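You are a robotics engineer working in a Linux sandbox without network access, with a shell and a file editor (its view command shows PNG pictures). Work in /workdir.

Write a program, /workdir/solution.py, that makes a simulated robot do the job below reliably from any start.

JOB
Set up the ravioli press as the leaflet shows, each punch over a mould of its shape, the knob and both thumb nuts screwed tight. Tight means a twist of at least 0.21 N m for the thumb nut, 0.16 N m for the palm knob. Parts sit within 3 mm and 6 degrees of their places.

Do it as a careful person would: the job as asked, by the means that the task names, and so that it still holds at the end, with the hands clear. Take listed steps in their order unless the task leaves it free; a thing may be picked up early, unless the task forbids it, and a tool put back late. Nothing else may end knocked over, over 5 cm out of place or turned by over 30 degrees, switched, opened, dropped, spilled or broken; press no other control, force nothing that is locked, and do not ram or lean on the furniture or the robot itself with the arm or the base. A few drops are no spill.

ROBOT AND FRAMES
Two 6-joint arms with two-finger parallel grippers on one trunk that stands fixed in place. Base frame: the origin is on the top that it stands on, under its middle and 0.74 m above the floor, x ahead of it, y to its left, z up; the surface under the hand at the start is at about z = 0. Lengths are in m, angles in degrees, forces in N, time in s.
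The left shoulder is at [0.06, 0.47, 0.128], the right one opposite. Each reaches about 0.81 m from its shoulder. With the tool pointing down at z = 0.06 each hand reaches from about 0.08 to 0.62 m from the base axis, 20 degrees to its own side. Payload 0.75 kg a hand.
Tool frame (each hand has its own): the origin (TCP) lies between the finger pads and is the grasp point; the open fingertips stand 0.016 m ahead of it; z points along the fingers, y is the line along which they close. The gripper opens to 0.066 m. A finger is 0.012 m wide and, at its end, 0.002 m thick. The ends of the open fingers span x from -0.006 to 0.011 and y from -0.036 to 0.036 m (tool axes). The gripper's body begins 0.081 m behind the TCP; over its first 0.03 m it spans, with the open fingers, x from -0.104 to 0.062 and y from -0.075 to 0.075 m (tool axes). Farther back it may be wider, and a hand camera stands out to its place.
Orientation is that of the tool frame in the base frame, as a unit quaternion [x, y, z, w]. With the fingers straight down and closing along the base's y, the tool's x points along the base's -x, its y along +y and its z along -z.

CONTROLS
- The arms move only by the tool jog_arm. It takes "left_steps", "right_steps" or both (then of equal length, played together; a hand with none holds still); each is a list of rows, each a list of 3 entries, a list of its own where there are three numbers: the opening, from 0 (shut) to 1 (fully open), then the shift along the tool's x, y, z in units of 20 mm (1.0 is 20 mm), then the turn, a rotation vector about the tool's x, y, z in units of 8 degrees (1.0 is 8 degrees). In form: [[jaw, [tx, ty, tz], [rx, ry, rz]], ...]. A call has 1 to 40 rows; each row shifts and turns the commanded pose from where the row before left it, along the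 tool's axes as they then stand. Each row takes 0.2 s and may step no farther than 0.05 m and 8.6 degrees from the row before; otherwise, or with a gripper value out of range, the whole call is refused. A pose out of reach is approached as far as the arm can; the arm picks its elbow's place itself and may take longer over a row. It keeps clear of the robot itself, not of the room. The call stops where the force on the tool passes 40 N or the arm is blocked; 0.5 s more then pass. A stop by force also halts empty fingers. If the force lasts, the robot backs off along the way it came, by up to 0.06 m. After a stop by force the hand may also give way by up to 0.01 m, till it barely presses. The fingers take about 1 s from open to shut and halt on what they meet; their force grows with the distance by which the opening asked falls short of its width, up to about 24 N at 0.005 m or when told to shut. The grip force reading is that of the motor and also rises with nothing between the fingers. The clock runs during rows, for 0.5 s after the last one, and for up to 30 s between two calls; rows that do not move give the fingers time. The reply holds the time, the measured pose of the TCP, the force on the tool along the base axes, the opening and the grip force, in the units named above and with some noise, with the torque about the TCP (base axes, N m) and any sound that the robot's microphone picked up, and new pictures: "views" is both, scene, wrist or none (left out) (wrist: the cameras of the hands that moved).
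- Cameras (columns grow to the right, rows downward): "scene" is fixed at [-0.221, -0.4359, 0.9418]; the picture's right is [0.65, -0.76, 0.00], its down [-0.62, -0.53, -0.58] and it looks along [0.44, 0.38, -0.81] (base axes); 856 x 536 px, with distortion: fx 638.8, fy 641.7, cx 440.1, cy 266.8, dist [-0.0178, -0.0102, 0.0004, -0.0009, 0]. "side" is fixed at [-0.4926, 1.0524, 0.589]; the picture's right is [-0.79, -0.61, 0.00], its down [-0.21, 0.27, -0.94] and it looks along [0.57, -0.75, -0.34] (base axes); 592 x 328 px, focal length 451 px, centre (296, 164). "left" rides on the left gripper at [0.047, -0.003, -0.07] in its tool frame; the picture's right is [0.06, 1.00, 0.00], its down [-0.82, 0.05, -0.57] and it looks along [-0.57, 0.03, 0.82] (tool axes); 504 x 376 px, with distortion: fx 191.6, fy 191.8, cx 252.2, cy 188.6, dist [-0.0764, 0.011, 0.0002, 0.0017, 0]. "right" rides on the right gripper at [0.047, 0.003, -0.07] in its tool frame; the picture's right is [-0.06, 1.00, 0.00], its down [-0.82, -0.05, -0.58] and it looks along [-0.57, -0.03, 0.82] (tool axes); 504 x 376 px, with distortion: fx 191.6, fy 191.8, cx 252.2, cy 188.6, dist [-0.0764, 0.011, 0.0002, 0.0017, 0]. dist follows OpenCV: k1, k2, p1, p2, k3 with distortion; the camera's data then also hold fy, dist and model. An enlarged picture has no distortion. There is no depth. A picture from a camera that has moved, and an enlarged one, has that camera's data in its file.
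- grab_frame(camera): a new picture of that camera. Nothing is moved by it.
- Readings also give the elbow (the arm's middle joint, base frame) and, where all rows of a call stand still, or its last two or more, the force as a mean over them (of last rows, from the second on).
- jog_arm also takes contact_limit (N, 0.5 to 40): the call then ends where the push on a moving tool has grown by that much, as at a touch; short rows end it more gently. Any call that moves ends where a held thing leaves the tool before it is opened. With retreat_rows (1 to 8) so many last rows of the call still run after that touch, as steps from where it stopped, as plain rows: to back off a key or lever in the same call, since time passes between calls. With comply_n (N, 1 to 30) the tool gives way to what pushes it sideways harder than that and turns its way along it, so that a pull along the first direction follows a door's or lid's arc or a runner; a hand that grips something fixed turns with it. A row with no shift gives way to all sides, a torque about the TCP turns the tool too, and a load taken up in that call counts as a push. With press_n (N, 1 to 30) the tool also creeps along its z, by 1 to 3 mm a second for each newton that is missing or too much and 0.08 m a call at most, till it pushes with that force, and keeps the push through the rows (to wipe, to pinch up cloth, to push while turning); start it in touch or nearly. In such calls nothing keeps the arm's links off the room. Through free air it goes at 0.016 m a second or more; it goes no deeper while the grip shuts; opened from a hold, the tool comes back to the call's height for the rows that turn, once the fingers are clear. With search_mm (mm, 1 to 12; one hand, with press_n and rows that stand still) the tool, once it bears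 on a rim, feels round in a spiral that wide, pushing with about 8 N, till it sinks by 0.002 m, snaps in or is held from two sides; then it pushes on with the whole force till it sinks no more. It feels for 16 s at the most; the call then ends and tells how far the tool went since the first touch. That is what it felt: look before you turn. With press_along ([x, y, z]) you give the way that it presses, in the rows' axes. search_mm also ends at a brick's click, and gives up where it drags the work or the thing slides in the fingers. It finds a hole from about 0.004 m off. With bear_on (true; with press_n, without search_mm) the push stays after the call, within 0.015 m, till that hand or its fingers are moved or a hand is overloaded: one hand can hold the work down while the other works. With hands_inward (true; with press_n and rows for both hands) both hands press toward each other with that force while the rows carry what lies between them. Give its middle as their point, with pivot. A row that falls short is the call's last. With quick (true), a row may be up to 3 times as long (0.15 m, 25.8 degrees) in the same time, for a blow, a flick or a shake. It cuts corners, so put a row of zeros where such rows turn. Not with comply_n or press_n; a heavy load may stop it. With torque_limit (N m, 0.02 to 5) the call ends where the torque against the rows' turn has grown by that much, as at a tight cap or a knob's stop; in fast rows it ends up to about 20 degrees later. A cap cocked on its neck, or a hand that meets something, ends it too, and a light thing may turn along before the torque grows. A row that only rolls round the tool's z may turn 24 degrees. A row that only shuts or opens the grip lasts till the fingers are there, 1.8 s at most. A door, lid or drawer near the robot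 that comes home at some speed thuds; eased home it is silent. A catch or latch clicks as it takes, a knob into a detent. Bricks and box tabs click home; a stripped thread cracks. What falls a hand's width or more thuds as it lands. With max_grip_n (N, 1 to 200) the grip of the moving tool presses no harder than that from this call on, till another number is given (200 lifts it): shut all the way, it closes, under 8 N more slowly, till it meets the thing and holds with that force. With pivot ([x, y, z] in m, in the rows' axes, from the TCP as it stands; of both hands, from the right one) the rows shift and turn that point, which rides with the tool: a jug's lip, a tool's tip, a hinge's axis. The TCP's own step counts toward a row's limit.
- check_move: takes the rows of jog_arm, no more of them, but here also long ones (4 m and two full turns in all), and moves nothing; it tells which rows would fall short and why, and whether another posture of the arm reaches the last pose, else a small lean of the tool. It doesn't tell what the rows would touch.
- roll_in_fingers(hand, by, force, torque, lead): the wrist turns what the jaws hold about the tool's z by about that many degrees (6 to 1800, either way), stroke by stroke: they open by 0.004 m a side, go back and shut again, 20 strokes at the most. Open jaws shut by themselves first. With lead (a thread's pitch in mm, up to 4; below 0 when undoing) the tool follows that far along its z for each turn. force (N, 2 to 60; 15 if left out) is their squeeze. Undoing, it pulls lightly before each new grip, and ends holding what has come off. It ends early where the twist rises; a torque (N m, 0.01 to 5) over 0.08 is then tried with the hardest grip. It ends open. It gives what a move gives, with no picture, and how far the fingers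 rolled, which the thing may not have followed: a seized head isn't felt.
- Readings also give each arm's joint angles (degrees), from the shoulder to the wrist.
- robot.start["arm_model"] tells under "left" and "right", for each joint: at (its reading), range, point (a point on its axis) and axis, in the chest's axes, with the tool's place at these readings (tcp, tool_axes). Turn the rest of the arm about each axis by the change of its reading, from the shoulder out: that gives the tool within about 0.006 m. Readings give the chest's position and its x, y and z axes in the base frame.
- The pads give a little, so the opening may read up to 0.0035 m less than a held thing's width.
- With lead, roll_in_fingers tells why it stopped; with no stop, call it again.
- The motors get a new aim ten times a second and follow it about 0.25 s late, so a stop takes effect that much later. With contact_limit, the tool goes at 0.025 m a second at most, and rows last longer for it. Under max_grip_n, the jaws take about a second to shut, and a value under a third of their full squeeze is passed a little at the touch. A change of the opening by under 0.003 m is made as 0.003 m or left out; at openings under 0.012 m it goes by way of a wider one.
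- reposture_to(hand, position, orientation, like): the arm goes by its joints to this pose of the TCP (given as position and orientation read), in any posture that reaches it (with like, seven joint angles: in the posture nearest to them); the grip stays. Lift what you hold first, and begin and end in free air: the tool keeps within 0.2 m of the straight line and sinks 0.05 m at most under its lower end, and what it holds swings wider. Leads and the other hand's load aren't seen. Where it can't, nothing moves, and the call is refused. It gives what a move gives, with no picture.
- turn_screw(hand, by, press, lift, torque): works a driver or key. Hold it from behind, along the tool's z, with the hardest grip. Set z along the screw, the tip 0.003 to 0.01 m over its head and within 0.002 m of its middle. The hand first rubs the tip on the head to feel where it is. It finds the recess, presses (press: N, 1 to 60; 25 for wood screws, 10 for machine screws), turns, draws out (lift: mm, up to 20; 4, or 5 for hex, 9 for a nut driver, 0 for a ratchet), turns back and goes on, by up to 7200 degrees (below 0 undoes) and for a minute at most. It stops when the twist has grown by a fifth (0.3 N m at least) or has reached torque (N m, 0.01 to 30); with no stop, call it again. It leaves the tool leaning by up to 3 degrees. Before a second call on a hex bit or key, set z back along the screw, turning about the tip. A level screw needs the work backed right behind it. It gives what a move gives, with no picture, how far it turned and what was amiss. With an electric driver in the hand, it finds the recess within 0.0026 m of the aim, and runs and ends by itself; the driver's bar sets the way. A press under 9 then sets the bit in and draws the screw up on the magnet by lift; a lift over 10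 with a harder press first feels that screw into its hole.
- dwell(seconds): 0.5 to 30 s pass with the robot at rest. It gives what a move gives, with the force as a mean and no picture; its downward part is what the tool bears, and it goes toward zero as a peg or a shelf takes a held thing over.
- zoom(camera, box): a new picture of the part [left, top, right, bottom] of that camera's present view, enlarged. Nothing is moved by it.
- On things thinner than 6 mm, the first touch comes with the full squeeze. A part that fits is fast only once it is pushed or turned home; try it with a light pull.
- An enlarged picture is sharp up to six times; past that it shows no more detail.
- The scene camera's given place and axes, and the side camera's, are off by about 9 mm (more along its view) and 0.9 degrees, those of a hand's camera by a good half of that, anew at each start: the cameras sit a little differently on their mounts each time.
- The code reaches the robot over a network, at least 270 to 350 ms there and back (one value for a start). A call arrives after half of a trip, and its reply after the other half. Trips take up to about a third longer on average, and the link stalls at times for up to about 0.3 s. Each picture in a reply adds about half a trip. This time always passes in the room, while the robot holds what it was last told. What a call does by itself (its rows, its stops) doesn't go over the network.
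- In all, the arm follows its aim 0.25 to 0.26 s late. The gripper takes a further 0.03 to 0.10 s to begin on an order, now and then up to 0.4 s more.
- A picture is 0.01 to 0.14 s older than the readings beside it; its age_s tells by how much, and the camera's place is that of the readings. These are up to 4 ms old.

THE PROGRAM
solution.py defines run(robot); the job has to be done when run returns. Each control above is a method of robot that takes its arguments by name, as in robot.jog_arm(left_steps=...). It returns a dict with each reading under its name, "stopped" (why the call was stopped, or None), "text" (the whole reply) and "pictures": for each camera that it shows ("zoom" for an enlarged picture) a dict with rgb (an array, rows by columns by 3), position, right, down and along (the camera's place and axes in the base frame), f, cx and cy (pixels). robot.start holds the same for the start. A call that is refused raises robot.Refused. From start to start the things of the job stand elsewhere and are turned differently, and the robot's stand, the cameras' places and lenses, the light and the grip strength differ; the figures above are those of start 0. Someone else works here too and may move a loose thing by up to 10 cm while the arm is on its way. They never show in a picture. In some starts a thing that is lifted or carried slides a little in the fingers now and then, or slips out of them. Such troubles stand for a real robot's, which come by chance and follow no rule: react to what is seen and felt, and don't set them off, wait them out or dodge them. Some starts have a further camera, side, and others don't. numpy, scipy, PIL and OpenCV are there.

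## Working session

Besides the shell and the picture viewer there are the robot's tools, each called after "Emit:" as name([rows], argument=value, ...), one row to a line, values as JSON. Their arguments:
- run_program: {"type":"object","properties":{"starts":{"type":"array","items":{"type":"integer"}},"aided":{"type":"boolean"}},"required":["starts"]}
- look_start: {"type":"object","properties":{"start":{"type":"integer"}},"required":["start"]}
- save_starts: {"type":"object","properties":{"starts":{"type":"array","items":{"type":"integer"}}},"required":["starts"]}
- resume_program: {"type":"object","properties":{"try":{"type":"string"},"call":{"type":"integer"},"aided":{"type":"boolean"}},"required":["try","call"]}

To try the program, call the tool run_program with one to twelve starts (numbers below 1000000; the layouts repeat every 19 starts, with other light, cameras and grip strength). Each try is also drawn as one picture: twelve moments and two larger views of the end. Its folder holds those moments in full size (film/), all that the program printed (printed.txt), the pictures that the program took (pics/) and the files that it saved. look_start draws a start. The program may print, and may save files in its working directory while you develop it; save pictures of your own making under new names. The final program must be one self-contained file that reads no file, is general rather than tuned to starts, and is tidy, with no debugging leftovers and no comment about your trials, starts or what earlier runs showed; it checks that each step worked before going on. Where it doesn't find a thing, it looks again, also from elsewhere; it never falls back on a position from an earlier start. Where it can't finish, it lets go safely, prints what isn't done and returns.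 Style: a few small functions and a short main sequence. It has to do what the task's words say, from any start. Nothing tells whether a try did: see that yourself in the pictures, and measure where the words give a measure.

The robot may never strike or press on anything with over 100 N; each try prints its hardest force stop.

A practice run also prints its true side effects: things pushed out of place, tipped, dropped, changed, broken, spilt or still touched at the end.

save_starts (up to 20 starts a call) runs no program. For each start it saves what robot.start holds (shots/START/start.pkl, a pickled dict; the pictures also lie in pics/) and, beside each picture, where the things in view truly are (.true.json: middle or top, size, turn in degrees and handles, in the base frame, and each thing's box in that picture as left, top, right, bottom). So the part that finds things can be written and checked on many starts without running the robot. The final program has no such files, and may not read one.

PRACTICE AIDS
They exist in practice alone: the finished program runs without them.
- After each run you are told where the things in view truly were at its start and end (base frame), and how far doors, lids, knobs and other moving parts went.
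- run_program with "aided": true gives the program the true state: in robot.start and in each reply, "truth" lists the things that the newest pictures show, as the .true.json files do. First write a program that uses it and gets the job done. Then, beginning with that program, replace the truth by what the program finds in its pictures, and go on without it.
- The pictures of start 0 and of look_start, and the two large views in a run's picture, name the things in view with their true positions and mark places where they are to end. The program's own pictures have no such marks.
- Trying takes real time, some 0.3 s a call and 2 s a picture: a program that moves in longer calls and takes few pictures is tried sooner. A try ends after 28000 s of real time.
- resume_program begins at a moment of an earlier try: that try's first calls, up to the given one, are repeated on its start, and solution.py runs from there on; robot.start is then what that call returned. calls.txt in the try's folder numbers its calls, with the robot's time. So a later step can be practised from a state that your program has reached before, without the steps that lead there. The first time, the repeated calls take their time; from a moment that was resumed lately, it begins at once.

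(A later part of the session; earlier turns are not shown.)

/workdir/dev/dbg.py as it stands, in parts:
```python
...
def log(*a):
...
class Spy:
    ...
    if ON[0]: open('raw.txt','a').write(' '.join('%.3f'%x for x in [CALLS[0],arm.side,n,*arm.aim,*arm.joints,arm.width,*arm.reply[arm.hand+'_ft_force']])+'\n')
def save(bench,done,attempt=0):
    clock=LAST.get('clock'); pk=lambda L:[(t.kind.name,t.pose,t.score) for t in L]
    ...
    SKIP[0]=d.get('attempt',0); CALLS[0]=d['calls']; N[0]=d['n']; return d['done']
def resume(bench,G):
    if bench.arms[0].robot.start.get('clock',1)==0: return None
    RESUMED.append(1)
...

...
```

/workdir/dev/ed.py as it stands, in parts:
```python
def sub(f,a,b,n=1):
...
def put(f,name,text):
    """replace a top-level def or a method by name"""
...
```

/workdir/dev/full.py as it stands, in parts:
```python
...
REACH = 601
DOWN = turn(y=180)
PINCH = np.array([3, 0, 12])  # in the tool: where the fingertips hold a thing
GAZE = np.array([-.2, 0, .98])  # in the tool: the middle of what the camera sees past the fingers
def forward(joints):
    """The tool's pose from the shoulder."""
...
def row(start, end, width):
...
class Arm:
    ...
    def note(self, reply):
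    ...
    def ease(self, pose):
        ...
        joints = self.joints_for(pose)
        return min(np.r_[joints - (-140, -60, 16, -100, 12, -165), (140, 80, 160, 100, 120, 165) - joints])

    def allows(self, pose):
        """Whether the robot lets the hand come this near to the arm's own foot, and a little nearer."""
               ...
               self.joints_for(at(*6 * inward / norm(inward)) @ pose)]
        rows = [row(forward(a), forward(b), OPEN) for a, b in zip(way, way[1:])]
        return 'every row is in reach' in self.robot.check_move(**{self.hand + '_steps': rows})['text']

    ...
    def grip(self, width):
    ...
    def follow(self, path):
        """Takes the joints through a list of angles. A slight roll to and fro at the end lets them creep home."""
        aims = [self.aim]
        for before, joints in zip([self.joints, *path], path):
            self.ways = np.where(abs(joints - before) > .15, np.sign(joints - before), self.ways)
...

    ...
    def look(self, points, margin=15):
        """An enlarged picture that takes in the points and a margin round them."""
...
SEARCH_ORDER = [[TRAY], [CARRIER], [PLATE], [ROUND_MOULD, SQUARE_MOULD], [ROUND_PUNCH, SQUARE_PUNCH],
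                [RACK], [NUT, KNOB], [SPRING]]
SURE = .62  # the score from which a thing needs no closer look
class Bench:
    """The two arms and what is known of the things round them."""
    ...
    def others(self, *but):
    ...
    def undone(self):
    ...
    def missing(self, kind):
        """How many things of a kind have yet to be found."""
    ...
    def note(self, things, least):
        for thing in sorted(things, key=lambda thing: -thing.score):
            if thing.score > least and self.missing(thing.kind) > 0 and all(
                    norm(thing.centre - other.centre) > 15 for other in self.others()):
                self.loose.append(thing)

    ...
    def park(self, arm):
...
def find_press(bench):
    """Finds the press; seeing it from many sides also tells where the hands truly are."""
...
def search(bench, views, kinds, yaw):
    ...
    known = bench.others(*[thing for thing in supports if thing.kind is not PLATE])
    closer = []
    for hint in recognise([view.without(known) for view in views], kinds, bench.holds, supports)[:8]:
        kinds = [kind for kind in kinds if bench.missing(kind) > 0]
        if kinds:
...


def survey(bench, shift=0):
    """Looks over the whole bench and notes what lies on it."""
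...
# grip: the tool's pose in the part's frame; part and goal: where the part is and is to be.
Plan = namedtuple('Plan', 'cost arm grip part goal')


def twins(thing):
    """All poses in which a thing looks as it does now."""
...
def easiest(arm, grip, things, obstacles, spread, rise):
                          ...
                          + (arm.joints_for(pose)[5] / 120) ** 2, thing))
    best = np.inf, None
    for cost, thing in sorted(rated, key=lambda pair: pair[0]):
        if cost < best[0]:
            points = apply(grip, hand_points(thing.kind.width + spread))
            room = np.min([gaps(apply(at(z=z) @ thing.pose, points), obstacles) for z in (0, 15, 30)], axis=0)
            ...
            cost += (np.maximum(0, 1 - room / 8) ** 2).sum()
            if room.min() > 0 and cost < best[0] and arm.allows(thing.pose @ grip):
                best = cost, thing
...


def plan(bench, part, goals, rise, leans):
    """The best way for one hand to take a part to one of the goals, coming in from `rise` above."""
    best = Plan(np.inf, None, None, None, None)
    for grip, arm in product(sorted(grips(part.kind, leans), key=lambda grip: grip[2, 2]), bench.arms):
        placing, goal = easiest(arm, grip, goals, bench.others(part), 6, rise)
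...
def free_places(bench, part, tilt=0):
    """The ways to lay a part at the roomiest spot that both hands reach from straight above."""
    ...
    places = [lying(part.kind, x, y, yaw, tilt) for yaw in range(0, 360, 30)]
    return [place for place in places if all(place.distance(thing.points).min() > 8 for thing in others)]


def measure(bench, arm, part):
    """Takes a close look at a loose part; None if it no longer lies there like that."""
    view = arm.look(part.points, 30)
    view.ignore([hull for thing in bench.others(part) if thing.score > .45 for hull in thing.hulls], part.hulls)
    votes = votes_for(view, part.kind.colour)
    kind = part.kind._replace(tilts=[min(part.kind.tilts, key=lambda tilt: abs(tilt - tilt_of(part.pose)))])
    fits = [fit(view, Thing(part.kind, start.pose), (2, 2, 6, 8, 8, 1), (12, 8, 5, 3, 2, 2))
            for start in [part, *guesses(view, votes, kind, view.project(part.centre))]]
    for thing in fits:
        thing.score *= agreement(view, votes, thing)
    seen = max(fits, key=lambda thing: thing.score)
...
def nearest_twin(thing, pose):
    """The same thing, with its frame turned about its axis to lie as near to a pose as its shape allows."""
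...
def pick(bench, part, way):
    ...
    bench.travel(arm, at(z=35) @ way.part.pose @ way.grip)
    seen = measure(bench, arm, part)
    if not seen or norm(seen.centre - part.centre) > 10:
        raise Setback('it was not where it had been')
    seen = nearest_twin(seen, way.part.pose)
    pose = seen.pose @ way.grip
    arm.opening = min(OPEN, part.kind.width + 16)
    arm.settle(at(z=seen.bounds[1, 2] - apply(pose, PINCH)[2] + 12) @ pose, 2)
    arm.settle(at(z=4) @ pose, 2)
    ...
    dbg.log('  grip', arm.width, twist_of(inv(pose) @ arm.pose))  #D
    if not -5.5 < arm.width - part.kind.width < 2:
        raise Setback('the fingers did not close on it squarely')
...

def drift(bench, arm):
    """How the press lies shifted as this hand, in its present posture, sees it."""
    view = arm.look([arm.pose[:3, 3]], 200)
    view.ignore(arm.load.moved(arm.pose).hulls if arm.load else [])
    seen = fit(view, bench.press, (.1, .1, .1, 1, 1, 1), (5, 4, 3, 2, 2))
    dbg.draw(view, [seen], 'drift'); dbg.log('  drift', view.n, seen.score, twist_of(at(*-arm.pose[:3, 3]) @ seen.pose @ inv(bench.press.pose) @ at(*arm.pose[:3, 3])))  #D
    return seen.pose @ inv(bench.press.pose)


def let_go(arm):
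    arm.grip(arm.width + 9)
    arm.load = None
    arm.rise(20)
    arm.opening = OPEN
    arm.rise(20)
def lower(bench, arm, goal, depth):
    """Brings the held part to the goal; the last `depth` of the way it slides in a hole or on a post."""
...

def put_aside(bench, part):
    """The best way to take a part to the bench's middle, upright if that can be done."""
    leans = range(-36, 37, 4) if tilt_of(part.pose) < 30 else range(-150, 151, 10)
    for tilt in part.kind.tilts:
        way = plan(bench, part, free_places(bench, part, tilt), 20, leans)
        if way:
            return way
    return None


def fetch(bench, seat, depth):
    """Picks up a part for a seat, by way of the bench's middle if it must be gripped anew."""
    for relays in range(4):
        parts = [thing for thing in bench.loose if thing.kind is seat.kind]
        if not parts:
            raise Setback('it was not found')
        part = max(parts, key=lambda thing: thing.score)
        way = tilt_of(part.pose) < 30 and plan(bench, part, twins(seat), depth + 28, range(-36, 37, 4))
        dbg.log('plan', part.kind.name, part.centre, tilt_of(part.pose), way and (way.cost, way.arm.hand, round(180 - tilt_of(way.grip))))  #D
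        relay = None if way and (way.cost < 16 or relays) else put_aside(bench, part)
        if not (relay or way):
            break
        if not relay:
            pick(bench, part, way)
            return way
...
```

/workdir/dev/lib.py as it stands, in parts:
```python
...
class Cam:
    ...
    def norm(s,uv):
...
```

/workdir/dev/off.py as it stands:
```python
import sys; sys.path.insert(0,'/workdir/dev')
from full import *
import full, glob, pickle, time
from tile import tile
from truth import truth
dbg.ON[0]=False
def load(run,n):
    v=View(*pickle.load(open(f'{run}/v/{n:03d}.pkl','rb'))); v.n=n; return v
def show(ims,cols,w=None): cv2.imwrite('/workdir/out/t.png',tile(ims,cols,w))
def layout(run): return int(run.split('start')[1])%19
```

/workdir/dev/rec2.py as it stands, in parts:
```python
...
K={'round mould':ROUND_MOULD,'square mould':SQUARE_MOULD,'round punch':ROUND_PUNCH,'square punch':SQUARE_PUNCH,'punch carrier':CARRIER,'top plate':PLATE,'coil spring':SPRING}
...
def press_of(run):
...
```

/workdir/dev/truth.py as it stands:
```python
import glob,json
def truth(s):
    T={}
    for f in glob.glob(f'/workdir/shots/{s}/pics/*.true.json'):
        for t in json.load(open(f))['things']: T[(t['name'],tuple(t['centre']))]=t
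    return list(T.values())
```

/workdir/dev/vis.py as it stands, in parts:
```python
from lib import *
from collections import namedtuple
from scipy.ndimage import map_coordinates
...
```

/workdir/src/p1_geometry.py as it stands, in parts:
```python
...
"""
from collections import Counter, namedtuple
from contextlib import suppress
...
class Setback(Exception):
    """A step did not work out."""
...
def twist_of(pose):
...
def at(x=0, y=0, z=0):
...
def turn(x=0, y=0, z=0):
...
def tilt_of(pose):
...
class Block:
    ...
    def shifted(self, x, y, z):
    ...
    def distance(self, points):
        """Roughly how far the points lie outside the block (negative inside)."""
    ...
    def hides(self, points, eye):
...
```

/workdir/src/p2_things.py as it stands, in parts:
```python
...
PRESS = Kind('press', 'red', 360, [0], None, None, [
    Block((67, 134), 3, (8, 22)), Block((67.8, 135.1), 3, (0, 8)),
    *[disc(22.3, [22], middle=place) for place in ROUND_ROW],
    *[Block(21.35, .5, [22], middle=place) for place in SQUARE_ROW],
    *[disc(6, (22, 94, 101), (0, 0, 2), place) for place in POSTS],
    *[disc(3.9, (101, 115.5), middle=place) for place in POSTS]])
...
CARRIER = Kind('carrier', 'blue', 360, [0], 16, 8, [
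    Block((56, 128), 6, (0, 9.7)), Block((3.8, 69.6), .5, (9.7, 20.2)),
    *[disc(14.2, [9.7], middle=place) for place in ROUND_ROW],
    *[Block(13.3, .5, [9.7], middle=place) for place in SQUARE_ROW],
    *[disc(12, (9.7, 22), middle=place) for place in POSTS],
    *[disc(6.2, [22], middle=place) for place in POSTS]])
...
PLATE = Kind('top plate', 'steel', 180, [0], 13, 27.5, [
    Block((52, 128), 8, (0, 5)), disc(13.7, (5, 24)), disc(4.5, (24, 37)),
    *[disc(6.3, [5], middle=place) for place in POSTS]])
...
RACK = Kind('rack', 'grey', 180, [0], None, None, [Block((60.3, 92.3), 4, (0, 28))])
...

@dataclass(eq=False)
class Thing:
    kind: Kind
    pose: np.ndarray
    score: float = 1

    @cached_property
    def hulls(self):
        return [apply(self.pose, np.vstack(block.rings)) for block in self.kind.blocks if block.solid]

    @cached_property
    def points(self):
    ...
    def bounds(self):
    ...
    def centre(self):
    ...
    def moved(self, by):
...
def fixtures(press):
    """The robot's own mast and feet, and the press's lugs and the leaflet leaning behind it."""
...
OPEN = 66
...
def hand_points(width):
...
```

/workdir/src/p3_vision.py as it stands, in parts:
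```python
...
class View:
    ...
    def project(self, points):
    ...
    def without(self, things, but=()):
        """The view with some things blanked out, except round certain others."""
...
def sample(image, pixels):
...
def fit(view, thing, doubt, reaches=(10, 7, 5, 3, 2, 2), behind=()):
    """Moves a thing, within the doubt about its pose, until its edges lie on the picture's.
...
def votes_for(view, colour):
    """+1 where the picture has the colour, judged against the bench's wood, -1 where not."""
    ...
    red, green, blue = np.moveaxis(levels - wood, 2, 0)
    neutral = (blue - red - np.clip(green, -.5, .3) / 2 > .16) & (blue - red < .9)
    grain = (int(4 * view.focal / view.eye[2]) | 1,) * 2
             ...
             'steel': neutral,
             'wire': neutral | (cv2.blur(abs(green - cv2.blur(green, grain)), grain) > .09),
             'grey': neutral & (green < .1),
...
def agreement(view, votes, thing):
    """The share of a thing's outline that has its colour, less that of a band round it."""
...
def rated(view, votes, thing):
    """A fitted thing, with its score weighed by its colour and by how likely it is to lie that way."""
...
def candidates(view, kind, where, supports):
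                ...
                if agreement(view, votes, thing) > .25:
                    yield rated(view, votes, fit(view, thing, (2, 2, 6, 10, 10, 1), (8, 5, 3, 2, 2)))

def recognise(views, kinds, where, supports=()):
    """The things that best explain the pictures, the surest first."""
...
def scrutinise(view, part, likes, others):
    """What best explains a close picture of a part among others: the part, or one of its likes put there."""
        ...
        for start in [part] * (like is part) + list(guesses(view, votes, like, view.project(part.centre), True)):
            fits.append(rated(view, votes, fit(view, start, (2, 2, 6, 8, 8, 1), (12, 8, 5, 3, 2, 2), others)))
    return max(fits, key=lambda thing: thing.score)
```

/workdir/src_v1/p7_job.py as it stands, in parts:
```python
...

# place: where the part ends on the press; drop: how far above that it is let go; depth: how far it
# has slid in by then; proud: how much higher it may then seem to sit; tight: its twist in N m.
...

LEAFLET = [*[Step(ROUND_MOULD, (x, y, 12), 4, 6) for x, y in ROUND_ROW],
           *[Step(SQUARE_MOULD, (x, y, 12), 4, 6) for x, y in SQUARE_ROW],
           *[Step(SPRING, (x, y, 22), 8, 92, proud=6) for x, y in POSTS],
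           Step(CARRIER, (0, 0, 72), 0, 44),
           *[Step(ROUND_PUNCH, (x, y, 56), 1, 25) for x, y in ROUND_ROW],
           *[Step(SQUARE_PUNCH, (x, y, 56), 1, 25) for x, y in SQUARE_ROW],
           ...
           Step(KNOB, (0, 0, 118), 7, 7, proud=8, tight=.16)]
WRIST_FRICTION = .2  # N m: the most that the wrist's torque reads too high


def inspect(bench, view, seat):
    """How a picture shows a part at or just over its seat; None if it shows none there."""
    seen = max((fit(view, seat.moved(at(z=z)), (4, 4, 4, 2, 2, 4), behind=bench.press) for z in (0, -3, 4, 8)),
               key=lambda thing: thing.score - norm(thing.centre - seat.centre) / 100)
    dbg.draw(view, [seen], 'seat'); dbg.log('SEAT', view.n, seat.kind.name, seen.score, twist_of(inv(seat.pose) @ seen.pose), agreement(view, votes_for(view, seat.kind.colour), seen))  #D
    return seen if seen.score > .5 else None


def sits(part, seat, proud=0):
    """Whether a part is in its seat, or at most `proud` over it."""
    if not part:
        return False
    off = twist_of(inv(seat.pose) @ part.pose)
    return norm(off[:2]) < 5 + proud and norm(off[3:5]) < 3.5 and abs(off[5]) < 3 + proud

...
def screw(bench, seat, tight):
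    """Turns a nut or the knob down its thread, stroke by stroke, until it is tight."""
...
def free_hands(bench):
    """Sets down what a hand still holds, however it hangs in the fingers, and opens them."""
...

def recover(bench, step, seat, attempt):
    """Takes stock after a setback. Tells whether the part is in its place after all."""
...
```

```bash
cd /workdir && python - <<'E'
import sys; sys.path.insert(0,'dev')
from ed import *
sub(5,'''            if thing.score > least and self.missing(thing.kind) > 0 and all(
                    norm(thing.centre - other.centre) > 15 for other in self.others()):
''','''            is_new = all(norm(thing.centre - other.centre) > 15 for other in self.loose)
            if is_new and thing.score > least and self.missing(thing.kind) > 0:
''')
# arm
sub(4,"DOWN = turn(y=180)\n","LOWEST, HIGHEST = np.array([(-140, -60, 16, -100, 12, -165), (140, 80, 160, 100, 120, 165)])  # joint angles\nDOWN = turn(y=180)\n")
sub(4,"min(np.r_[joints - (-140, -60, 16, -100, 12, -165), (140, 80, 160, 100, 120, 165) - joints])","min(*(joints - LOWEST), *(HIGHEST - joints))")
sub(4,'''        aims = [self.aim]
''','''        aims, path = [self.aim], np.clip(path, LOWEST - 3, HIGHEST + 3)
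''')
sub(4,"def allows(self, pose):","def allows(self, pose, width):")
sub(4,"rows = [row(forward(a), forward(b), OPEN) for","rows = [row(forward(a), forward(b), min(width, OPEN)) for")
# handling
put(6,'grips','''
def grips(kind, leans, skew):
    yaws = {'carrier': (90, 270), 'top plate': range(0, 180, 15)}.get(kind.name, [0, 180][:1 + (leans[-1] > 45)])
    return [at(z=kind.pinch) @ turn(z=yaw + skew) @ turn(y=lean) @ DOWN @ at(*-PINCH)
            for yaw in yaws for lean in leans]


def span(kind, grip):
    """How thick a part is between the fingers; a square one may be held by its corners."""
    return (kind.width - 4) * (abs(grip[:2, 1]).sum() if kind.symmetry == 90 else 1) + 4
''')
sub(6,'''    best = np.inf, None
''','''    best, width = (np.inf, None), span(things[0].kind, grip) + spread
''')
sub(6,"hand_points(thing.kind.width + spread))","hand_points(width))")
sub(6,"arm.allows(thing.pose @ grip):","arm.allows(thing.pose @ grip, width):")
sub(6,"def plan(bench, part, goals, rise, leans):","def plan(bench, part, goals, rise, leans, skew=0):")
sub(6,"grips(part.kind, leans)","grips(part.kind, leans, skew)")
sub(6,'''    return [place for place in places if all(place.distance(thing.points).min() > 8 for thing in others)]''',
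'''    room = np.array([min(place.distance(thing.points).min() for thing in others) for place in places])
    return [place for place, free in zip(places, room >= min(8, room.max())) if free]''')
put(6,'measure','''
def measure(bench, arm, part):
    """Takes a close look at a loose part."""
    view = arm.look(part.points, 30)
    seen = scrutinise(view, part, [], bench.others(part))
    dbg.draw(view, [seen], 'measure'); dbg.log('  measure', seen.score, view.n, seen.centre - part.centre, tilt_of(seen.pose))  #D
    if seen.score < .33 or norm(seen.centre - part.centre) > 10:
        raise Setback('it was not where it had been')
    return seen
''')
sub(6,'''    seen = measure(bench, arm, part)
    if not seen or norm(seen.centre - part.centre) > 10:
        raise Setback('it was not where it had been')
    seen = nearest_twin(seen, way.part.pose)
    pose = seen.pose @ way.grip
    arm.opening = min(OPEN, part.kind.width + 16)
''','''    seen = nearest_twin(measure(bench, arm, part), way.part.pose)
    if norm(twist_of(inv(way.part.pose) @ seen.pose)[:3]) > 15:
        raise Setback('it did not lie as it had seemed to')
    pose, width = seen.pose @ way.grip, span(part.kind, way.grip)
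    arm.opening = min(OPEN, width + 16)
''')
sub(6,"arm.width - part.kind.width < 2","arm.width - width < 2")
put(6,'drift','''
def drift(bench, arm):
    """How the press lies shifted as this hand, in its present posture, sees it."""
    view = arm.look([arm.pose[:3, 3]], 200).without([arm.load.moved(arm.pose)])
    blocks = PRESS.blocks + [block.shifted(*step.place) for step in bench.built for block in step.kind.blocks]
    seen = fit(view, Thing(PRESS._replace(blocks=blocks), bench.press.pose), (.1, .1, .1, 1, 1, 1), (5, 4, 3, 2, 2))
    dbg.draw(view, [seen], 'drift'); dbg.log('  drift', view.n, seen.score, twist_of(at(*-arm.pose[:3, 3]) @ seen.pose @ inv(bench.press.pose) @ at(*arm.pose[:3, 3])))  #D
    return seen.pose @ inv(bench.press.pose)
''')
sub(6,'''    arm.grip(arm.width + 9)
    arm.load = None
''','''    arm.load = None
    arm.grip(arm.width + 9)
''')
put(6,'put_aside','''
def put_aside(bench, part):
    """The best way to take a part to the bench's middle, upright if that can be done."""
    leans = LEANS if tilt_of(part.pose) < 30 else range(-150, 151, 10)
    for skew, tilt in product([0, 45][:1 + (part.kind.symmetry == 90)], part.kind.tilts):
        way = plan(bench, part, free_places(bench, part, tilt), 20, leans, skew)
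        if way:
            return way
    return None


def choose(bench, seat, depth, bearable):
    """A part for a seat, the way to take it, and whether that leads only to the bench's middle."""
    parts = [thing for thing in bench.loose if thing.kind is seat.kind]
    for part in sorted(parts, key=lambda thing: tilt_of(thing.pose) / 90 - thing.score - thing.centre[2] / 10):
        way = tilt_of(part.pose) < 30 and plan(bench, part, twins(seat), depth + 28, LEANS)
        dbg.log('plan', part.kind.name, part.centre, tilt_of(part.pose), way and (way.cost, way.arm.hand, round(180 - tilt_of(way.grip))))  #D
        relay = None if way and way.cost < bearable else put_aside(bench, part)
        if relay or way:
            return part, relay or way, bool(relay)
    raise Setback('no hand can get at it' if parts else 'it was not found')
''')
put(6,'fetch','''
def fetch(bench, seat, depth):
    """Picks up a part for a seat, by way of the bench's middle if it must be gripped anew."""
    for bearable in (16, np.inf, np.inf, np.inf):
        part, way, aside = choose(bench, seat, depth, bearable)
        pick(bench, part, way)
        if not aside:
            return way
        dbg.log('relay', way.goal.centre, tilt_of(way.goal.pose), way.cost, way.arm.hand, 180 - tilt_of(way.grip))  #D
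        lower(bench, way.arm, way.goal, 0)
        bench.loose.append(way.arm.load.moved(way.arm.pose))
        let_go(way.arm)
    raise Setback('it could not be set upright')
''')
sub(6,'''Plan = namedtuple('Plan', 'cost arm grip part goal')
''','''Plan = namedtuple('Plan', 'cost arm grip part goal')
LEANS = range(-36, 37, 4)
''')
# job
s=open('src/p7_job.py').read()
a=s.index('# place: where'); b=s.index('LEAFLET = ')
s=s[:a]+'''@dataclass(eq=False)
class Step:
    kind: Kind
    place: tuple  # where the part ends on the press
    drop: float  # how far above that it is let go
    depth: float  # how far it has slid in by then
    proud: float = 0  # how much higher it may then seem to sit
    tight: float = 0  # its twist in N m


'''+s[b:]
s=s[:s.index('def recover(')]
open('src/p7_job.py','w').write(s+'''def review(bench, steps, yaw=0):
    """Looks whether these steps' parts are in their seats, from a second and third side if need be."""
    for step in steps:
        seat = bench.seat(step)
        bench.built.pop(step, None)
        for side in (70, -70, 0):
            seen = inspect(bench, bench.view(seat.centre, 130 + seat.radius, 25 + seat.radius, yaw + side), seat)
            if sits(seen, seat, step.proud):
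                bench.built[step] = seat
                break
        else:
            bench.note([seen], .5)


def uncovered(bench):
    """The steps done since the last part that covers the others."""
    covers = [LEAFLET.index(step) for step in bench.built if step.kind.name in COVERS]
    return [step for step in LEAFLET[max(covers, default=-1) + 1:] if step in bench.built]


def recover(bench, step, count):
    """Takes stock after a setback."""
    free_hands(bench)
    bench.loose, shift = [], 12 * (count % 5) * (-1) ** count
    review(bench, dict.fromkeys([step] + uncovered(bench)), shift)
    survey(bench, shift)


def do_step(bench, step):
    if step.kind.name in COVERS:
        review(bench, uncovered(bench))
        if bench.undone()[0] is not step:
            raise Setback('a part under it is out of its seat')
    if step not in bench.built:
        put_in(bench, step)
    if step.tight:
        screw(bench, bench.built[step], step.tight)
        bench.tightened.add(step)


def assemble(bench):
    setbacks, failed = [], None
    setbacks, failed = dbg.pending(LEAFLET)  #D
    while bench.undone():
        step = bench.undone()[0]
        try:
            if failed:
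                recover(bench, failed, len(setbacks))
            else:
                dbg.save(bench, setbacks, None)  #D
                do_step(bench, step)
            failed = None
        except Setback as setback:
            print(f'{step.kind.name}: {setback}')
            setbacks, failed = setbacks + [step], step
            dbg.log('SETBACK', step.kind.name, setback); dbg.save(bench, setbacks, failed)  #D
            if setbacks.count(step) > 7:
                raise


def run(robot):
    robot = dbg.Spy(robot)  #D
    bench = Bench(robot, LEAFLET)
    try:
        dbg.resume(bench, globals())  #D
        find_press(bench)
        survey(bench)
        assemble(bench)
        print('The press is set up.')
    except (Setback, robot.Refused) as trouble:
        print(f'Stopped, as {trouble}. Not done:', ', '.join(step.kind.name for step in bench.undone()))
    with suppress(Setback, robot.Refused):
        free_hands(bench)
    for arm in bench.arms:
        with suppress(Setback, robot.Refused):
            bench.park(arm)
    dbg.save(bench, [], None)  #D
''')
sub(7,"WRIST_FRICTION =","COVERS = [CARRIER.name, PLATE.name]\nWRIST_FRICTION =")
put(7,'inspect','''
def inspect(bench, view, seat):
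    """How a picture shows a part at or just over its seat."""
    seen = max((fit(view, seat.moved(at(z=z)), (4, 4, 4, 2, 2, 4), behind=bench.others(seat)) for z in (0, -3, 4, 8)),
               key=lambda thing: thing.score - norm(thing.centre - seat.centre) / 100)
    dbg.draw(view, [seen], 'seat'); dbg.log('SEAT', view.n, seat.kind.name, seen.score, twist_of(inv(seat.pose) @ seen.pose), agreement(view, votes_for(view, seat.kind.colour), seen))  #D
    return rated(view, votes_for(view, seat.kind.colour), seen)
''')
put(7,'sits','''
def sits(part, seat, proud=0):
    """Whether a part is in its seat, or at most `proud` over it."""
    off = twist_of(inv(seat.pose) @ part.pose)
    return part.score > .35 and norm(off[:2]) < 5 + proud and norm(off[3:5]) < 3.5 and abs(off[5]) < 3 + proud
''')
put(7,'put_in','''
def put_in(bench, step):
    seat = bench.seat(step)
    way = fetch(bench, seat.moved(at(z=step.drop)), step.depth)
    lower(bench, way.arm, way.goal, step.depth)
    let_go(way.arm)
    if not sits(inspect(bench, way.arm.look(seat.points, 25), seat), seat, step.proud):
        raise Setback('it does not sit in its place')
    bench.built[step] = seat
''')
sub(1,"from collections import Counter, namedtuple","from collections import namedtuple")
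# dbg
f='dev/dbg.py'; s=open(f).read(); a=s.index('def save('); b=s.index('def resume(')
s=s[:a]+'''PEND=[[],None]
def save(bench,setbacks,failed):
    clock=LAST.get('clock'); pk=lambda L:[(t.kind.name,t.pose,t.score) for t in L]; ix=lambda L:[bench.steps.index(s) for s in L]
    os.makedirs('s',exist_ok=True)
    pickle.dump(dict(run=os.getcwd(),clock=clock,calls=CALLS[0],n=N[0],press=bench.press.pose,loose=pk(bench.loose),built=ix(bench.built),tightened=ix(bench.tightened),setbacks=ix(setbacks),failed=failed and bench.steps.index(failed),
        arms=[{k:(v if k not in('load','source') else v and pk([v])) for k,v in a.__dict__.items() if k not in('robot','reply')} for a in bench.arms]),open('s/%d.pkl'%CALLS[0],'wb'))
    if not failed: log('SAVED',CALLS[0],clock,ix(bench.undone()+bench.steps[-1:])[0]+(not bench.undone()))
def restore(bench,G,f):
    d=pickle.load(open(f,'rb')); K={k.name:k for k in G.values() if isinstance(k,G['Kind'])}; un=lambda L:[G['Thing'](K[n],p,s) for n,p,s in L]; S=bench.steps
    if 'done' in d: d.update(built=range(d['done']),tightened=range(16,d['done']),setbacks=[d['done']]*bool(d.get('attempt')),failed=d['done'] if d.get('attempt') else None)
    bench.press=G['Thing'](K['press'],d['press']); bench.fixed=G['fixtures'](bench.press); bench.loose=un(d['loose'])
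    bench.built={S[i]:bench.seat(S[i]) for i in d['built']}; bench.tightened={S[i] for i in d['tightened']}
    for a,x in zip(bench.arms,d['arms']):
        a.__dict__.update(x); a.load=a.load and un(a.load)[0]; a.source=a.source and un(a.source)[0]
    PEND[:]=d['setbacks'][-1:],d['failed']; CALLS[0]=d['calls']; N[0]=d['n']
def pending(S): return [S[i] for i in PEND[0]],None if PEND[1] is None else S[PEND[1]]
'''+s[b:]
open(f,'w').write(s)
E
python dev/build.py final; python dev/build.py; cat > dev/rec3.py <<'E'
"""offline survey: python rec3.py run first [state] ; close looks are served from the best saved view"""
from rec2 import *
import pickle
class R: start=pickle.load(open('/workdir/shots/0/start.pkl','rb'))
def name(t): return '%s(%d,%d,%d t%d)%d'%(''.join(w[:2] for w in t.kind.name.split()),*t.centre,tilt_of(t.pose),t.score*100)
def go(a):
    run,first,state,extra=a; run='/workdir/runs/'+run; cv2.setNumThreads(1); t0=time.time()
    b=Bench(R(),LEAFLET); b.press=Thing(PRESS,press_of(run)); b.fixed=fixtures(b.press)
    if state: dbg.restore(b,vars(full),f'{run}/s/{state}.pkl'); b.loose=[]
    V=[load(run,n) for n in range(first,first+14)]; it=iter(V); X=V+[load(run,n) for n in extra]; out=[]; ims=[]
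    def view(point,distance,margin,yaw=0):
        if distance==350: return next(it)
        ok=[v for v in X if (abs(v.project(point)-(252,188))<np.array((252,188))-25*v.focal/norm(v.eye-point)).all() and not sample(v.blind,v.project(point))[0,0]] or X
        return max(ok,key=lambda v:v.focal/norm(v.eye-point))
    b.view=view
    dbg.log=lambda *a: a[0]=='SEARCH' and out.append('\n    '+' '.join(map(str,a[1:])))
    draw=dbg.draw; dbg.draw=lambda v,t,tag: tag=='search' and ims.append(draw(v,t,tag))
    survey(b); dbg.draw=draw
    return f'{run[-12:]} {first} {time.time()-t0:.0f}s missing {[k.name for ks in SEARCH_ORDER for k in ks if b.missing(k)]} '+' '.join(name(t) for t in b.loose if t.score<.7 or tilt_of(t.pose)>8 or t.bounds[0,2]>5)+''.join(out),ims
if __name__=='__main__':
    from multiprocessing import Pool
    I=[]
    for s,ims in Pool(2).imap(go,eval(sys.argv[1])): print(s); I+=ims
    if I: show(I[:12],4,380)
E
cd dev; python rec3.py "[('021_start95',125,483,[139]),('021_start104',88,465,[134]),('021_start104',104,465,[135]),('021_start102',118,567,[]),('020_start105',15,0,[]),('021_start102',15,0,[29,30])]"
```

```text
1184 lines
unused {'run'}
1213 lines
/021_start95 125 9s missing [] ropu(426,-181,20 t73)70
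021_start104 88 13s missing [] sqpu(233,-49,18 t72)61
    99 square punch [343. 118. 101.] t0 0.49; square punch [332. 108.  19.] t0 0.61;
    134 round punch [227. -60.  19.] t1 0.43; square punch [234. -50.  19.] t72 0.62;
    94 square punch [ 488. -331.   19.] t0 0.32; square punch [ 488. -331.   19.] t0 0.33;
    93 square punch [ 442. -376.   19.] t0 0.30; square punch [ 442. -376.   19.] t0 0.31;
    92 square punch [ 349. -110.  101.] t73 0.25; square punch [ 341. -102.   41.] t74 0.33;
021_start104 104 12s missing [] sqpu(234,-49,18 t73)77
    109 square punch [ 488. -366.   19.] t0 0.36; square punch [ 471. -329.   19.] t74 0.12;
    135 round punch [233. -59.  19.] t0 0.35; square punch [235. -49.  19.] t74 0.78;
021_start102 118 48s missing [] 
020_start105 15 19s missing [] sqmo(54,-246,9 t0)65 sp(411,-235,9 t90)56
    19 spring [415. -49.  25.] t0 0.81; spring [416. -47.  25.] t0 0.55;
    19 spring [ 413. -122.   10.] t90 0.59; spring [ 415. -122.   10.] t90 0.51;
    25 spring [314. 169.   9.] t90 0.54; spring [322. 165.   9.] t90 0.44;
    19 spring [ 413. -186.    9.] t90 0.50; spring [ 412. -188.   10.] t90 0.32;
    19 spring [ 411. -234.    9.] t90 0.49; spring [ 411. -235.   10.] t90 0.56;
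    20 spring [ 412. -296.    9.] t90 0.44; spring [ 413. -294.   10.] t90 0.56;
    26 spring [338. 230.   9.] t90 0.44; spring [341. 226.   9.] t90 0.00;
    26 spring [426. 229.  10.] t90 0.38; spring [383. 225.  47.] t0 0.03;
021_start102 15 54s missing [] sqmo(185,-306,9 t1)62 ropu(177,-86,19 t0)65 sp(192,61,24 t0)62
```

```bash
cd /workdir && cp out/t.png out/t1.png; python dev/tile.py 3 440 runs/021_start104/d/{053,056}_measure.jpg runs/021_start95/d/{070,073}_measure.jpg runs/021_start104/d/055_seat.jpg runs/021_start95/d/075_seat.jpg
```

```text
(no output)
```

View /workdir/out/t1.png

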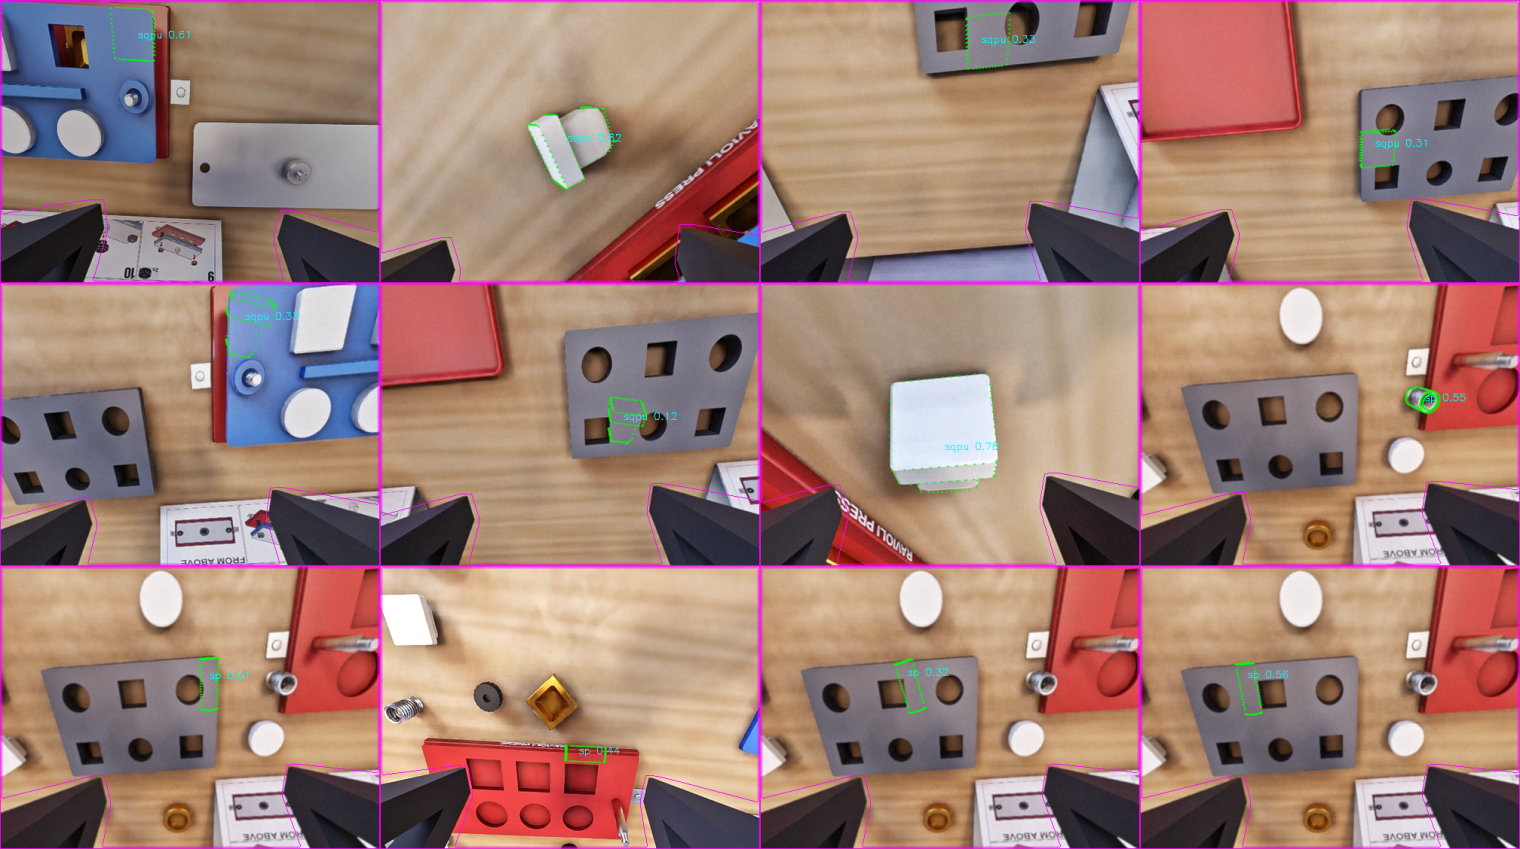

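View /workdir/out/t.png

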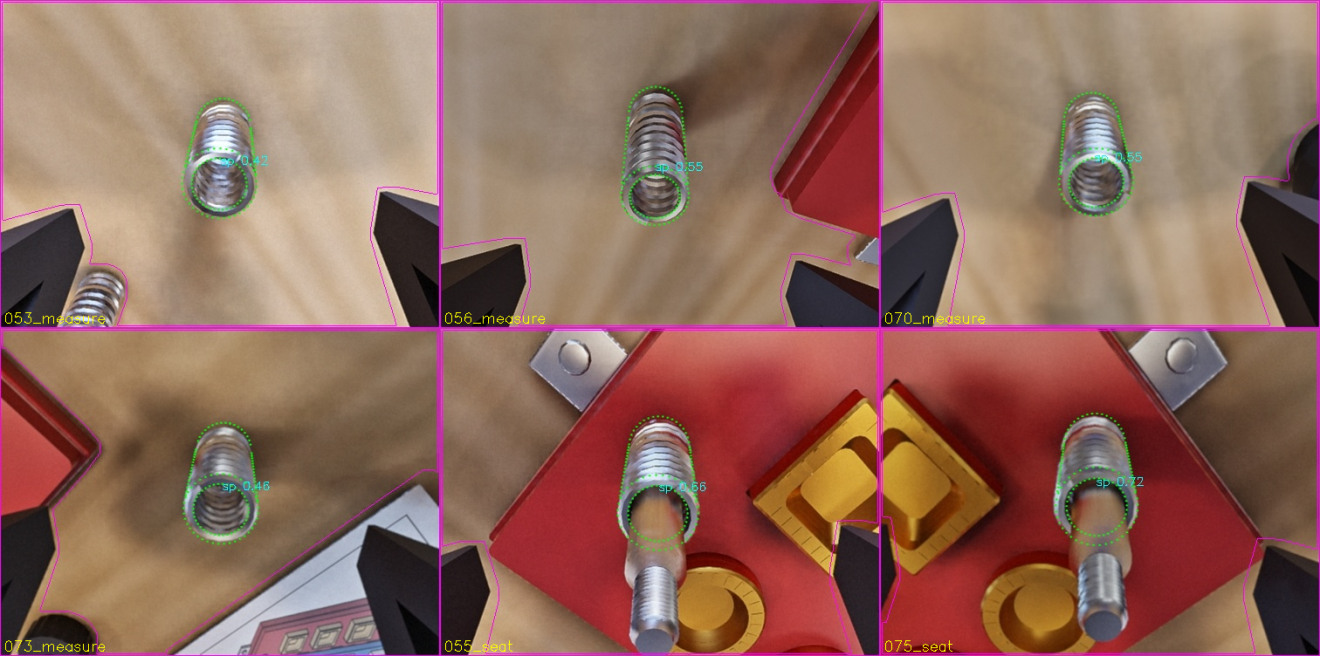

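```bash
cd /workdir && python - <<'E'
import sys; sys.path.insert(0,'dev')
from ed import *
sub(3,"(blue - red < .9)","(blue - red < .8)")
sub(3,"""'wire': neutral | (cv2""","""'wire': neutral & (green > -.3) | (cv2""")
put(3,'rated','''
def rated(view, votes, thing, others=()):
    """A fitted thing, with its score weighed by its colour and by how likely it is to lie that way."""
    weight = max(0, agreement(view, votes, thing)) ** .5 * (.8 if tilt_of(thing.pose) > 135 else 1)
    top = np.array([[*thing.centre[:2], thing.bounds[1, 2] - thing.radius / 4]])
    hidden = any(other.hides(top if other.kind is RACK else thing.centre[None], view.eye)[0] for other in others)
    return Thing(thing.kind, thing.pose, 0 if hidden else thing.score * weight)
''')
sub(3,"(8, 5, 3, 2, 2)))","(8, 5, 3, 2, 2)), supports)")
sub(3,"""            fits.append(rated(view, votes, fit(view, start, (2, 2, 6, 8, 8, 1), (12, 8, 5, 3, 2, 2), others)))
""","""            seen = fit(view, start, (2, 2, 6, 8, 8, 1), (12, 8, 5, 3, 2, 2), others)
            fits.append(rated(view, votes, seen, others))
""")
sub(5,"""    closer = []
    for hint in recognise([view.without(known) for view in views], kinds, bench.holds, supports)[:8]:
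""","""    hints, closer = recognise([view.without(known) for view in views], kinds, bench.holds, supports), []
    bench.note(hints, SURE)
    for hint in [hint for hint in hints if hint not in bench.loose][:8]:
""")
sub('dev/rec3.py',"b.loose=[]\n","b.loose=[]\n    if first==118: b.built.pop(LEAFLET[int(sys.argv[2])])\n")
E
python dev/build.py; python dev/tile.py 4 380 runs/021_start102/d/{121,122,128,129}_survey.jpg
```

```text
1217 lines
```

View /workdir/out/t.png

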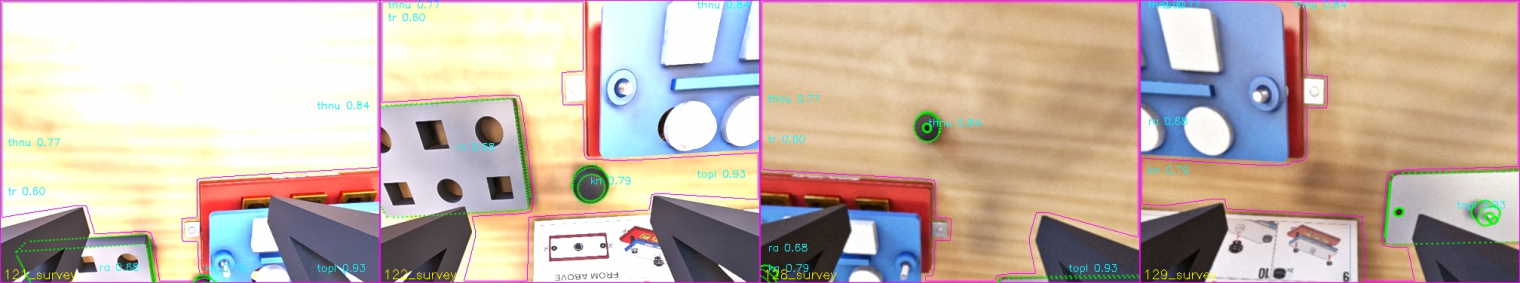

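```bash
cd /workdir/dev; python rec3.py "[('021_start102',118,567,[]),('021_start95',125,483,[139]),('021_start104',88,465,[134]),('021_start104',104,465,[135]),('020_start105',15,0,[]),('021_start102',15,0,[29,30])]" 9; cd ..; python dev/sm.py runs/021_start102 353 396 'settle|found|travel' | cut -c1-140; ls runs/021_start102/d | sed -n 88,118p | tr '\n' ' '
```

```text
021_start102 118 80s missing ['round punch'] 
    122 square punch [ 345. -117.  101.] t1 0.58; square punch [ 346. -117.  101.] t1 0.41;
    124 square punch [ 481. -338.   19.] t0 0.51; square punch [ 481. -338.   19.] t1 0.51;
    124 square punch [ 481. -281.   19.] t0 0.47; square punch [ 481. -281.   19.] t1 0.47;
    120 square punch [ 311. -392.   19.] t72 0.45; square punch [ 311. -392.   19.] t72 0.47;
    122 square punch [ 435. -232.   19.] t0 0.31; square punch [ 435. -232.   19.] t0 0.30;
    124 round punch [ 569. -388.   20.] t75 0.31; round punch [ 569. -388.   20.] t75 0.30;
    122 square punch [ 397. -271.   19.] t1 0.31; square punch [ 395. -271.   19.] t1 0.38;
    123 square punch [ 396. -338.   19.] t0 0.30; square punch [ 396. -339.   19.] t0 0.37;
/021_start95 125 8s missing [] ropu(426,-181,20 t73)70
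021_start104 88 9s missing [] sqpu(233,-49,18 t72)61
    134 round punch [227. -60.  19.] t1 0.43; square punch [234. -50.  19.] t72 0.62;
    94 square punch [ 488. -331.   19.] t0 0.32; square punch [ 488. -331.   19.] t0 0.33;
    93 square punch [ 442. -376.   19.] t0 0.30; square punch [ 442. -376.   19.] t0 0.31;
021_start104 104 11s missing [] sqpu(234,-49,18 t73)77
    109 square punch [ 488. -366.   19.] t0 0.36; square punch [ 471. -329.   19.] t74 0.12;
    135 round punch [233. -59.  19.] t0 0.35; square punch [235. -49.  19.] t74 0.78;
020_start105 15 14s missing [] sqmo(54,-246,9 t0)65 sp(275,-40,24 t0)63
021_start102 15 67s missing [] sqmo(185,-306,9 t1)62 ropu(177,-86,19 t0)65 sp(145,290,24 t0)66 sp(387,-374,36 t90)57
    18 spring [ 337. -113.   31.] t90 0.58; spring [ 381. -140.   10.] t90 0.19;
    29 spring [ 191. -596.   10.] t90 0.53; spring [ 190. -592.   10.] t90 0.28;
    20 spring [ 403. -390.   37.] t90 0.51; spring [ 388. -374.   37.] t90 0.57;
    19 spring [ 404. -278.   37.] t90 0.49; spring [ 404. -278.   37.] t90 0.53;
    20 spring [ 436. -376.   37.] t90 0.48; spring [ 430. -375.   37.] t90 0.48;
    25 spring [193.  62.  25.] t0 0.47; spring [193.  62.  25.] t0 0.47;
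    17 spring [ 333. -329.   10.] t90 0.44; spring [ 337. -291.   10.] t90 0.24;
    20 spring [ 403. -334.   37.] t90 0.44; spring [ 403. -334.   37.] t90 0.45;
353 SEAT 84 carrier 0.94 [0.2 -0.4 0.0 -0.1 -0.3 0.9] 0.79
353 SAVED 353 777.30 9
371 plan round punch [172.8 -407.6 19.1 ] 0.56 ((5.18), 'right', 12)
374 measure 0.90 [-0.1 -0.2 -1.1 ] 0.53
378 grip 36.50 [-0.0 -0.8 0.1 -0.1 -0.0 0.8]
381 load 86 1.00 [-0.5 -1.2 -0.0 0.9 -0.1 -0.1] 36.50
382 drift 87 0.88 [0.0 0.0 0.1 -0.0 0.3 0.7]
388 sink 18.68 0 [-0.9 -0.6 14.0] [-0.8 1.0 -0.1] 2.70
389 sink 3.98 0 [-0.9 -1.0 1.8] [-0.9 0.8 -0.1] -4.30
390 sink -1 0 [-0.4 -0.5 -2.6 ] [-0.7 1.0 -0.0] 5.00
395 SEAT 88 round punch 1.00 [0.2 -0.3 -0.4 -0.2 -0.1 -0.2] 0.78
395 SAVED 395 837.20 10
395 plan round punch [622.4 -396.4 19.4] 0.77 ((4.70), 'right', 12)
088_seat.jpg 089_measure.jpg 090_load.jpg 091_drift.jpg 092_seat.jpg 093_measure.jpg 094_load.jpg 095_drift.jpg 096_seat.jpg 097_measure.jpg 098_load.jpg 099_drift.jpg 100_seat.jpg 101_measure.jpg 102_load.jpg 103_drift.jpg 104_seat.jpg 105_measure.jpg 106_load.jpg 107_drift.jpg 108_seat.jpg 109_measure.jpg 110_load.jpg 111_drift.jpg 112_load.jpg 113_drift.jpg 114_load.jpg 115_drift.jpg 116_seat.jpg 117_seat.jpg 118_survey.jpg 
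```

```bash
cd /workdir/dev; cat > t1.py <<'E'
from off import *
ims=[]
for run,n in [('021_start102',16),('021_start102',17),('021_start102',18),('021_start102',25),('020_start105',18)]:
    v=load('../runs/'+run,n); ims.append(dbg.draw(v,[]))
    for c in ('white','gold','wire'): ims.append(np.dstack([((votes_for(v,c)+1)*127).astype(np.uint8)]*3))
show(ims,4,340)
import pickle
for s in sorted(glob.glob('../shots/*'),key=lambda s:int(s.split('/')[-1])):
    p=pickle.load(open(s+'/start.pkl','rb'))['pictures']
    print(s.split('/')[-1],[(int(np.median(p[h]['rgb'][:200,:,1])),int(100*(p[h]['rgb'][:200,:,0]>250).mean())) for h in('left','right')],end=' ')
print()
for r in sorted(glob.glob('../runs/020_*')+glob.glob('../runs/010_*')):
    ns=(range(15,22),range(22,29)) if '020_' in r else (range(8,14),range(21,27))
    print(r[-8:],[max(int(100*(load(r,n).rgb[:,:,0]>250).mean()) for n in N) for N in ns],end=' ')
E
python t1.py
```

```text
0 [(149, 0), (105, 0)] 1 [(141, 0), (159, 2)] 2 [(158, 0), (120, 0)] 3 [(168, 5), (132, 0)] 4 [(154, 0), (138, 0)] 5 [(167, 0), (173, 13)] 6 [(143, 1), (133, 0)] 7 [(144, 0), (118, 0)] 8 [(151, 0), (136, 1)] 9 [(150, 0), (193, 58)] 10 [(133, 0), (141, 9)] 11 [(137, 0), (111, 0)] 12 [(139, 0), (124, 0)] 13 [(133, 0), (117, 0)] 14 [(147, 0), (120, 2)] 15 [(127, 0), (139, 1)] 16 [(136, 0), (148, 1)] 17 [(132, 0), (166, 5)] 18 [(141, 0), (128, 1)] 19 [(178, 8), (147, 3)] 20 [(149, 0), (142, 2)] 23 [(177, 11), (130, 0)] 36 [(142, 0), (148, 0)] 38 [(152, 0), (127, 1)] 39 [(135, 0), (101, 0)] 42 [(126, 0), (117, 0)] 55 [(173, 0), (145, 0)] 
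_start57 [0, 0] _start58 [0, 1] _start60 [0, 2] _start61 [0, 1] _start63 [1, 0] _start65 [0, 17] _start68 [6, 5] _start69 [7, 0] _start74 [1, 4] _start75 [1, 0] start100 [1, 12] start101 [2, 19] start102 [77, 12] start104 [1, 0] start105 [0, 4] start106 [1, 0] start112 [0, 12] _start95 [0, 0] _start96 [7, 0] _start97 [0, 0] _start98 [1, 8] _start99 [6, 17] 
```

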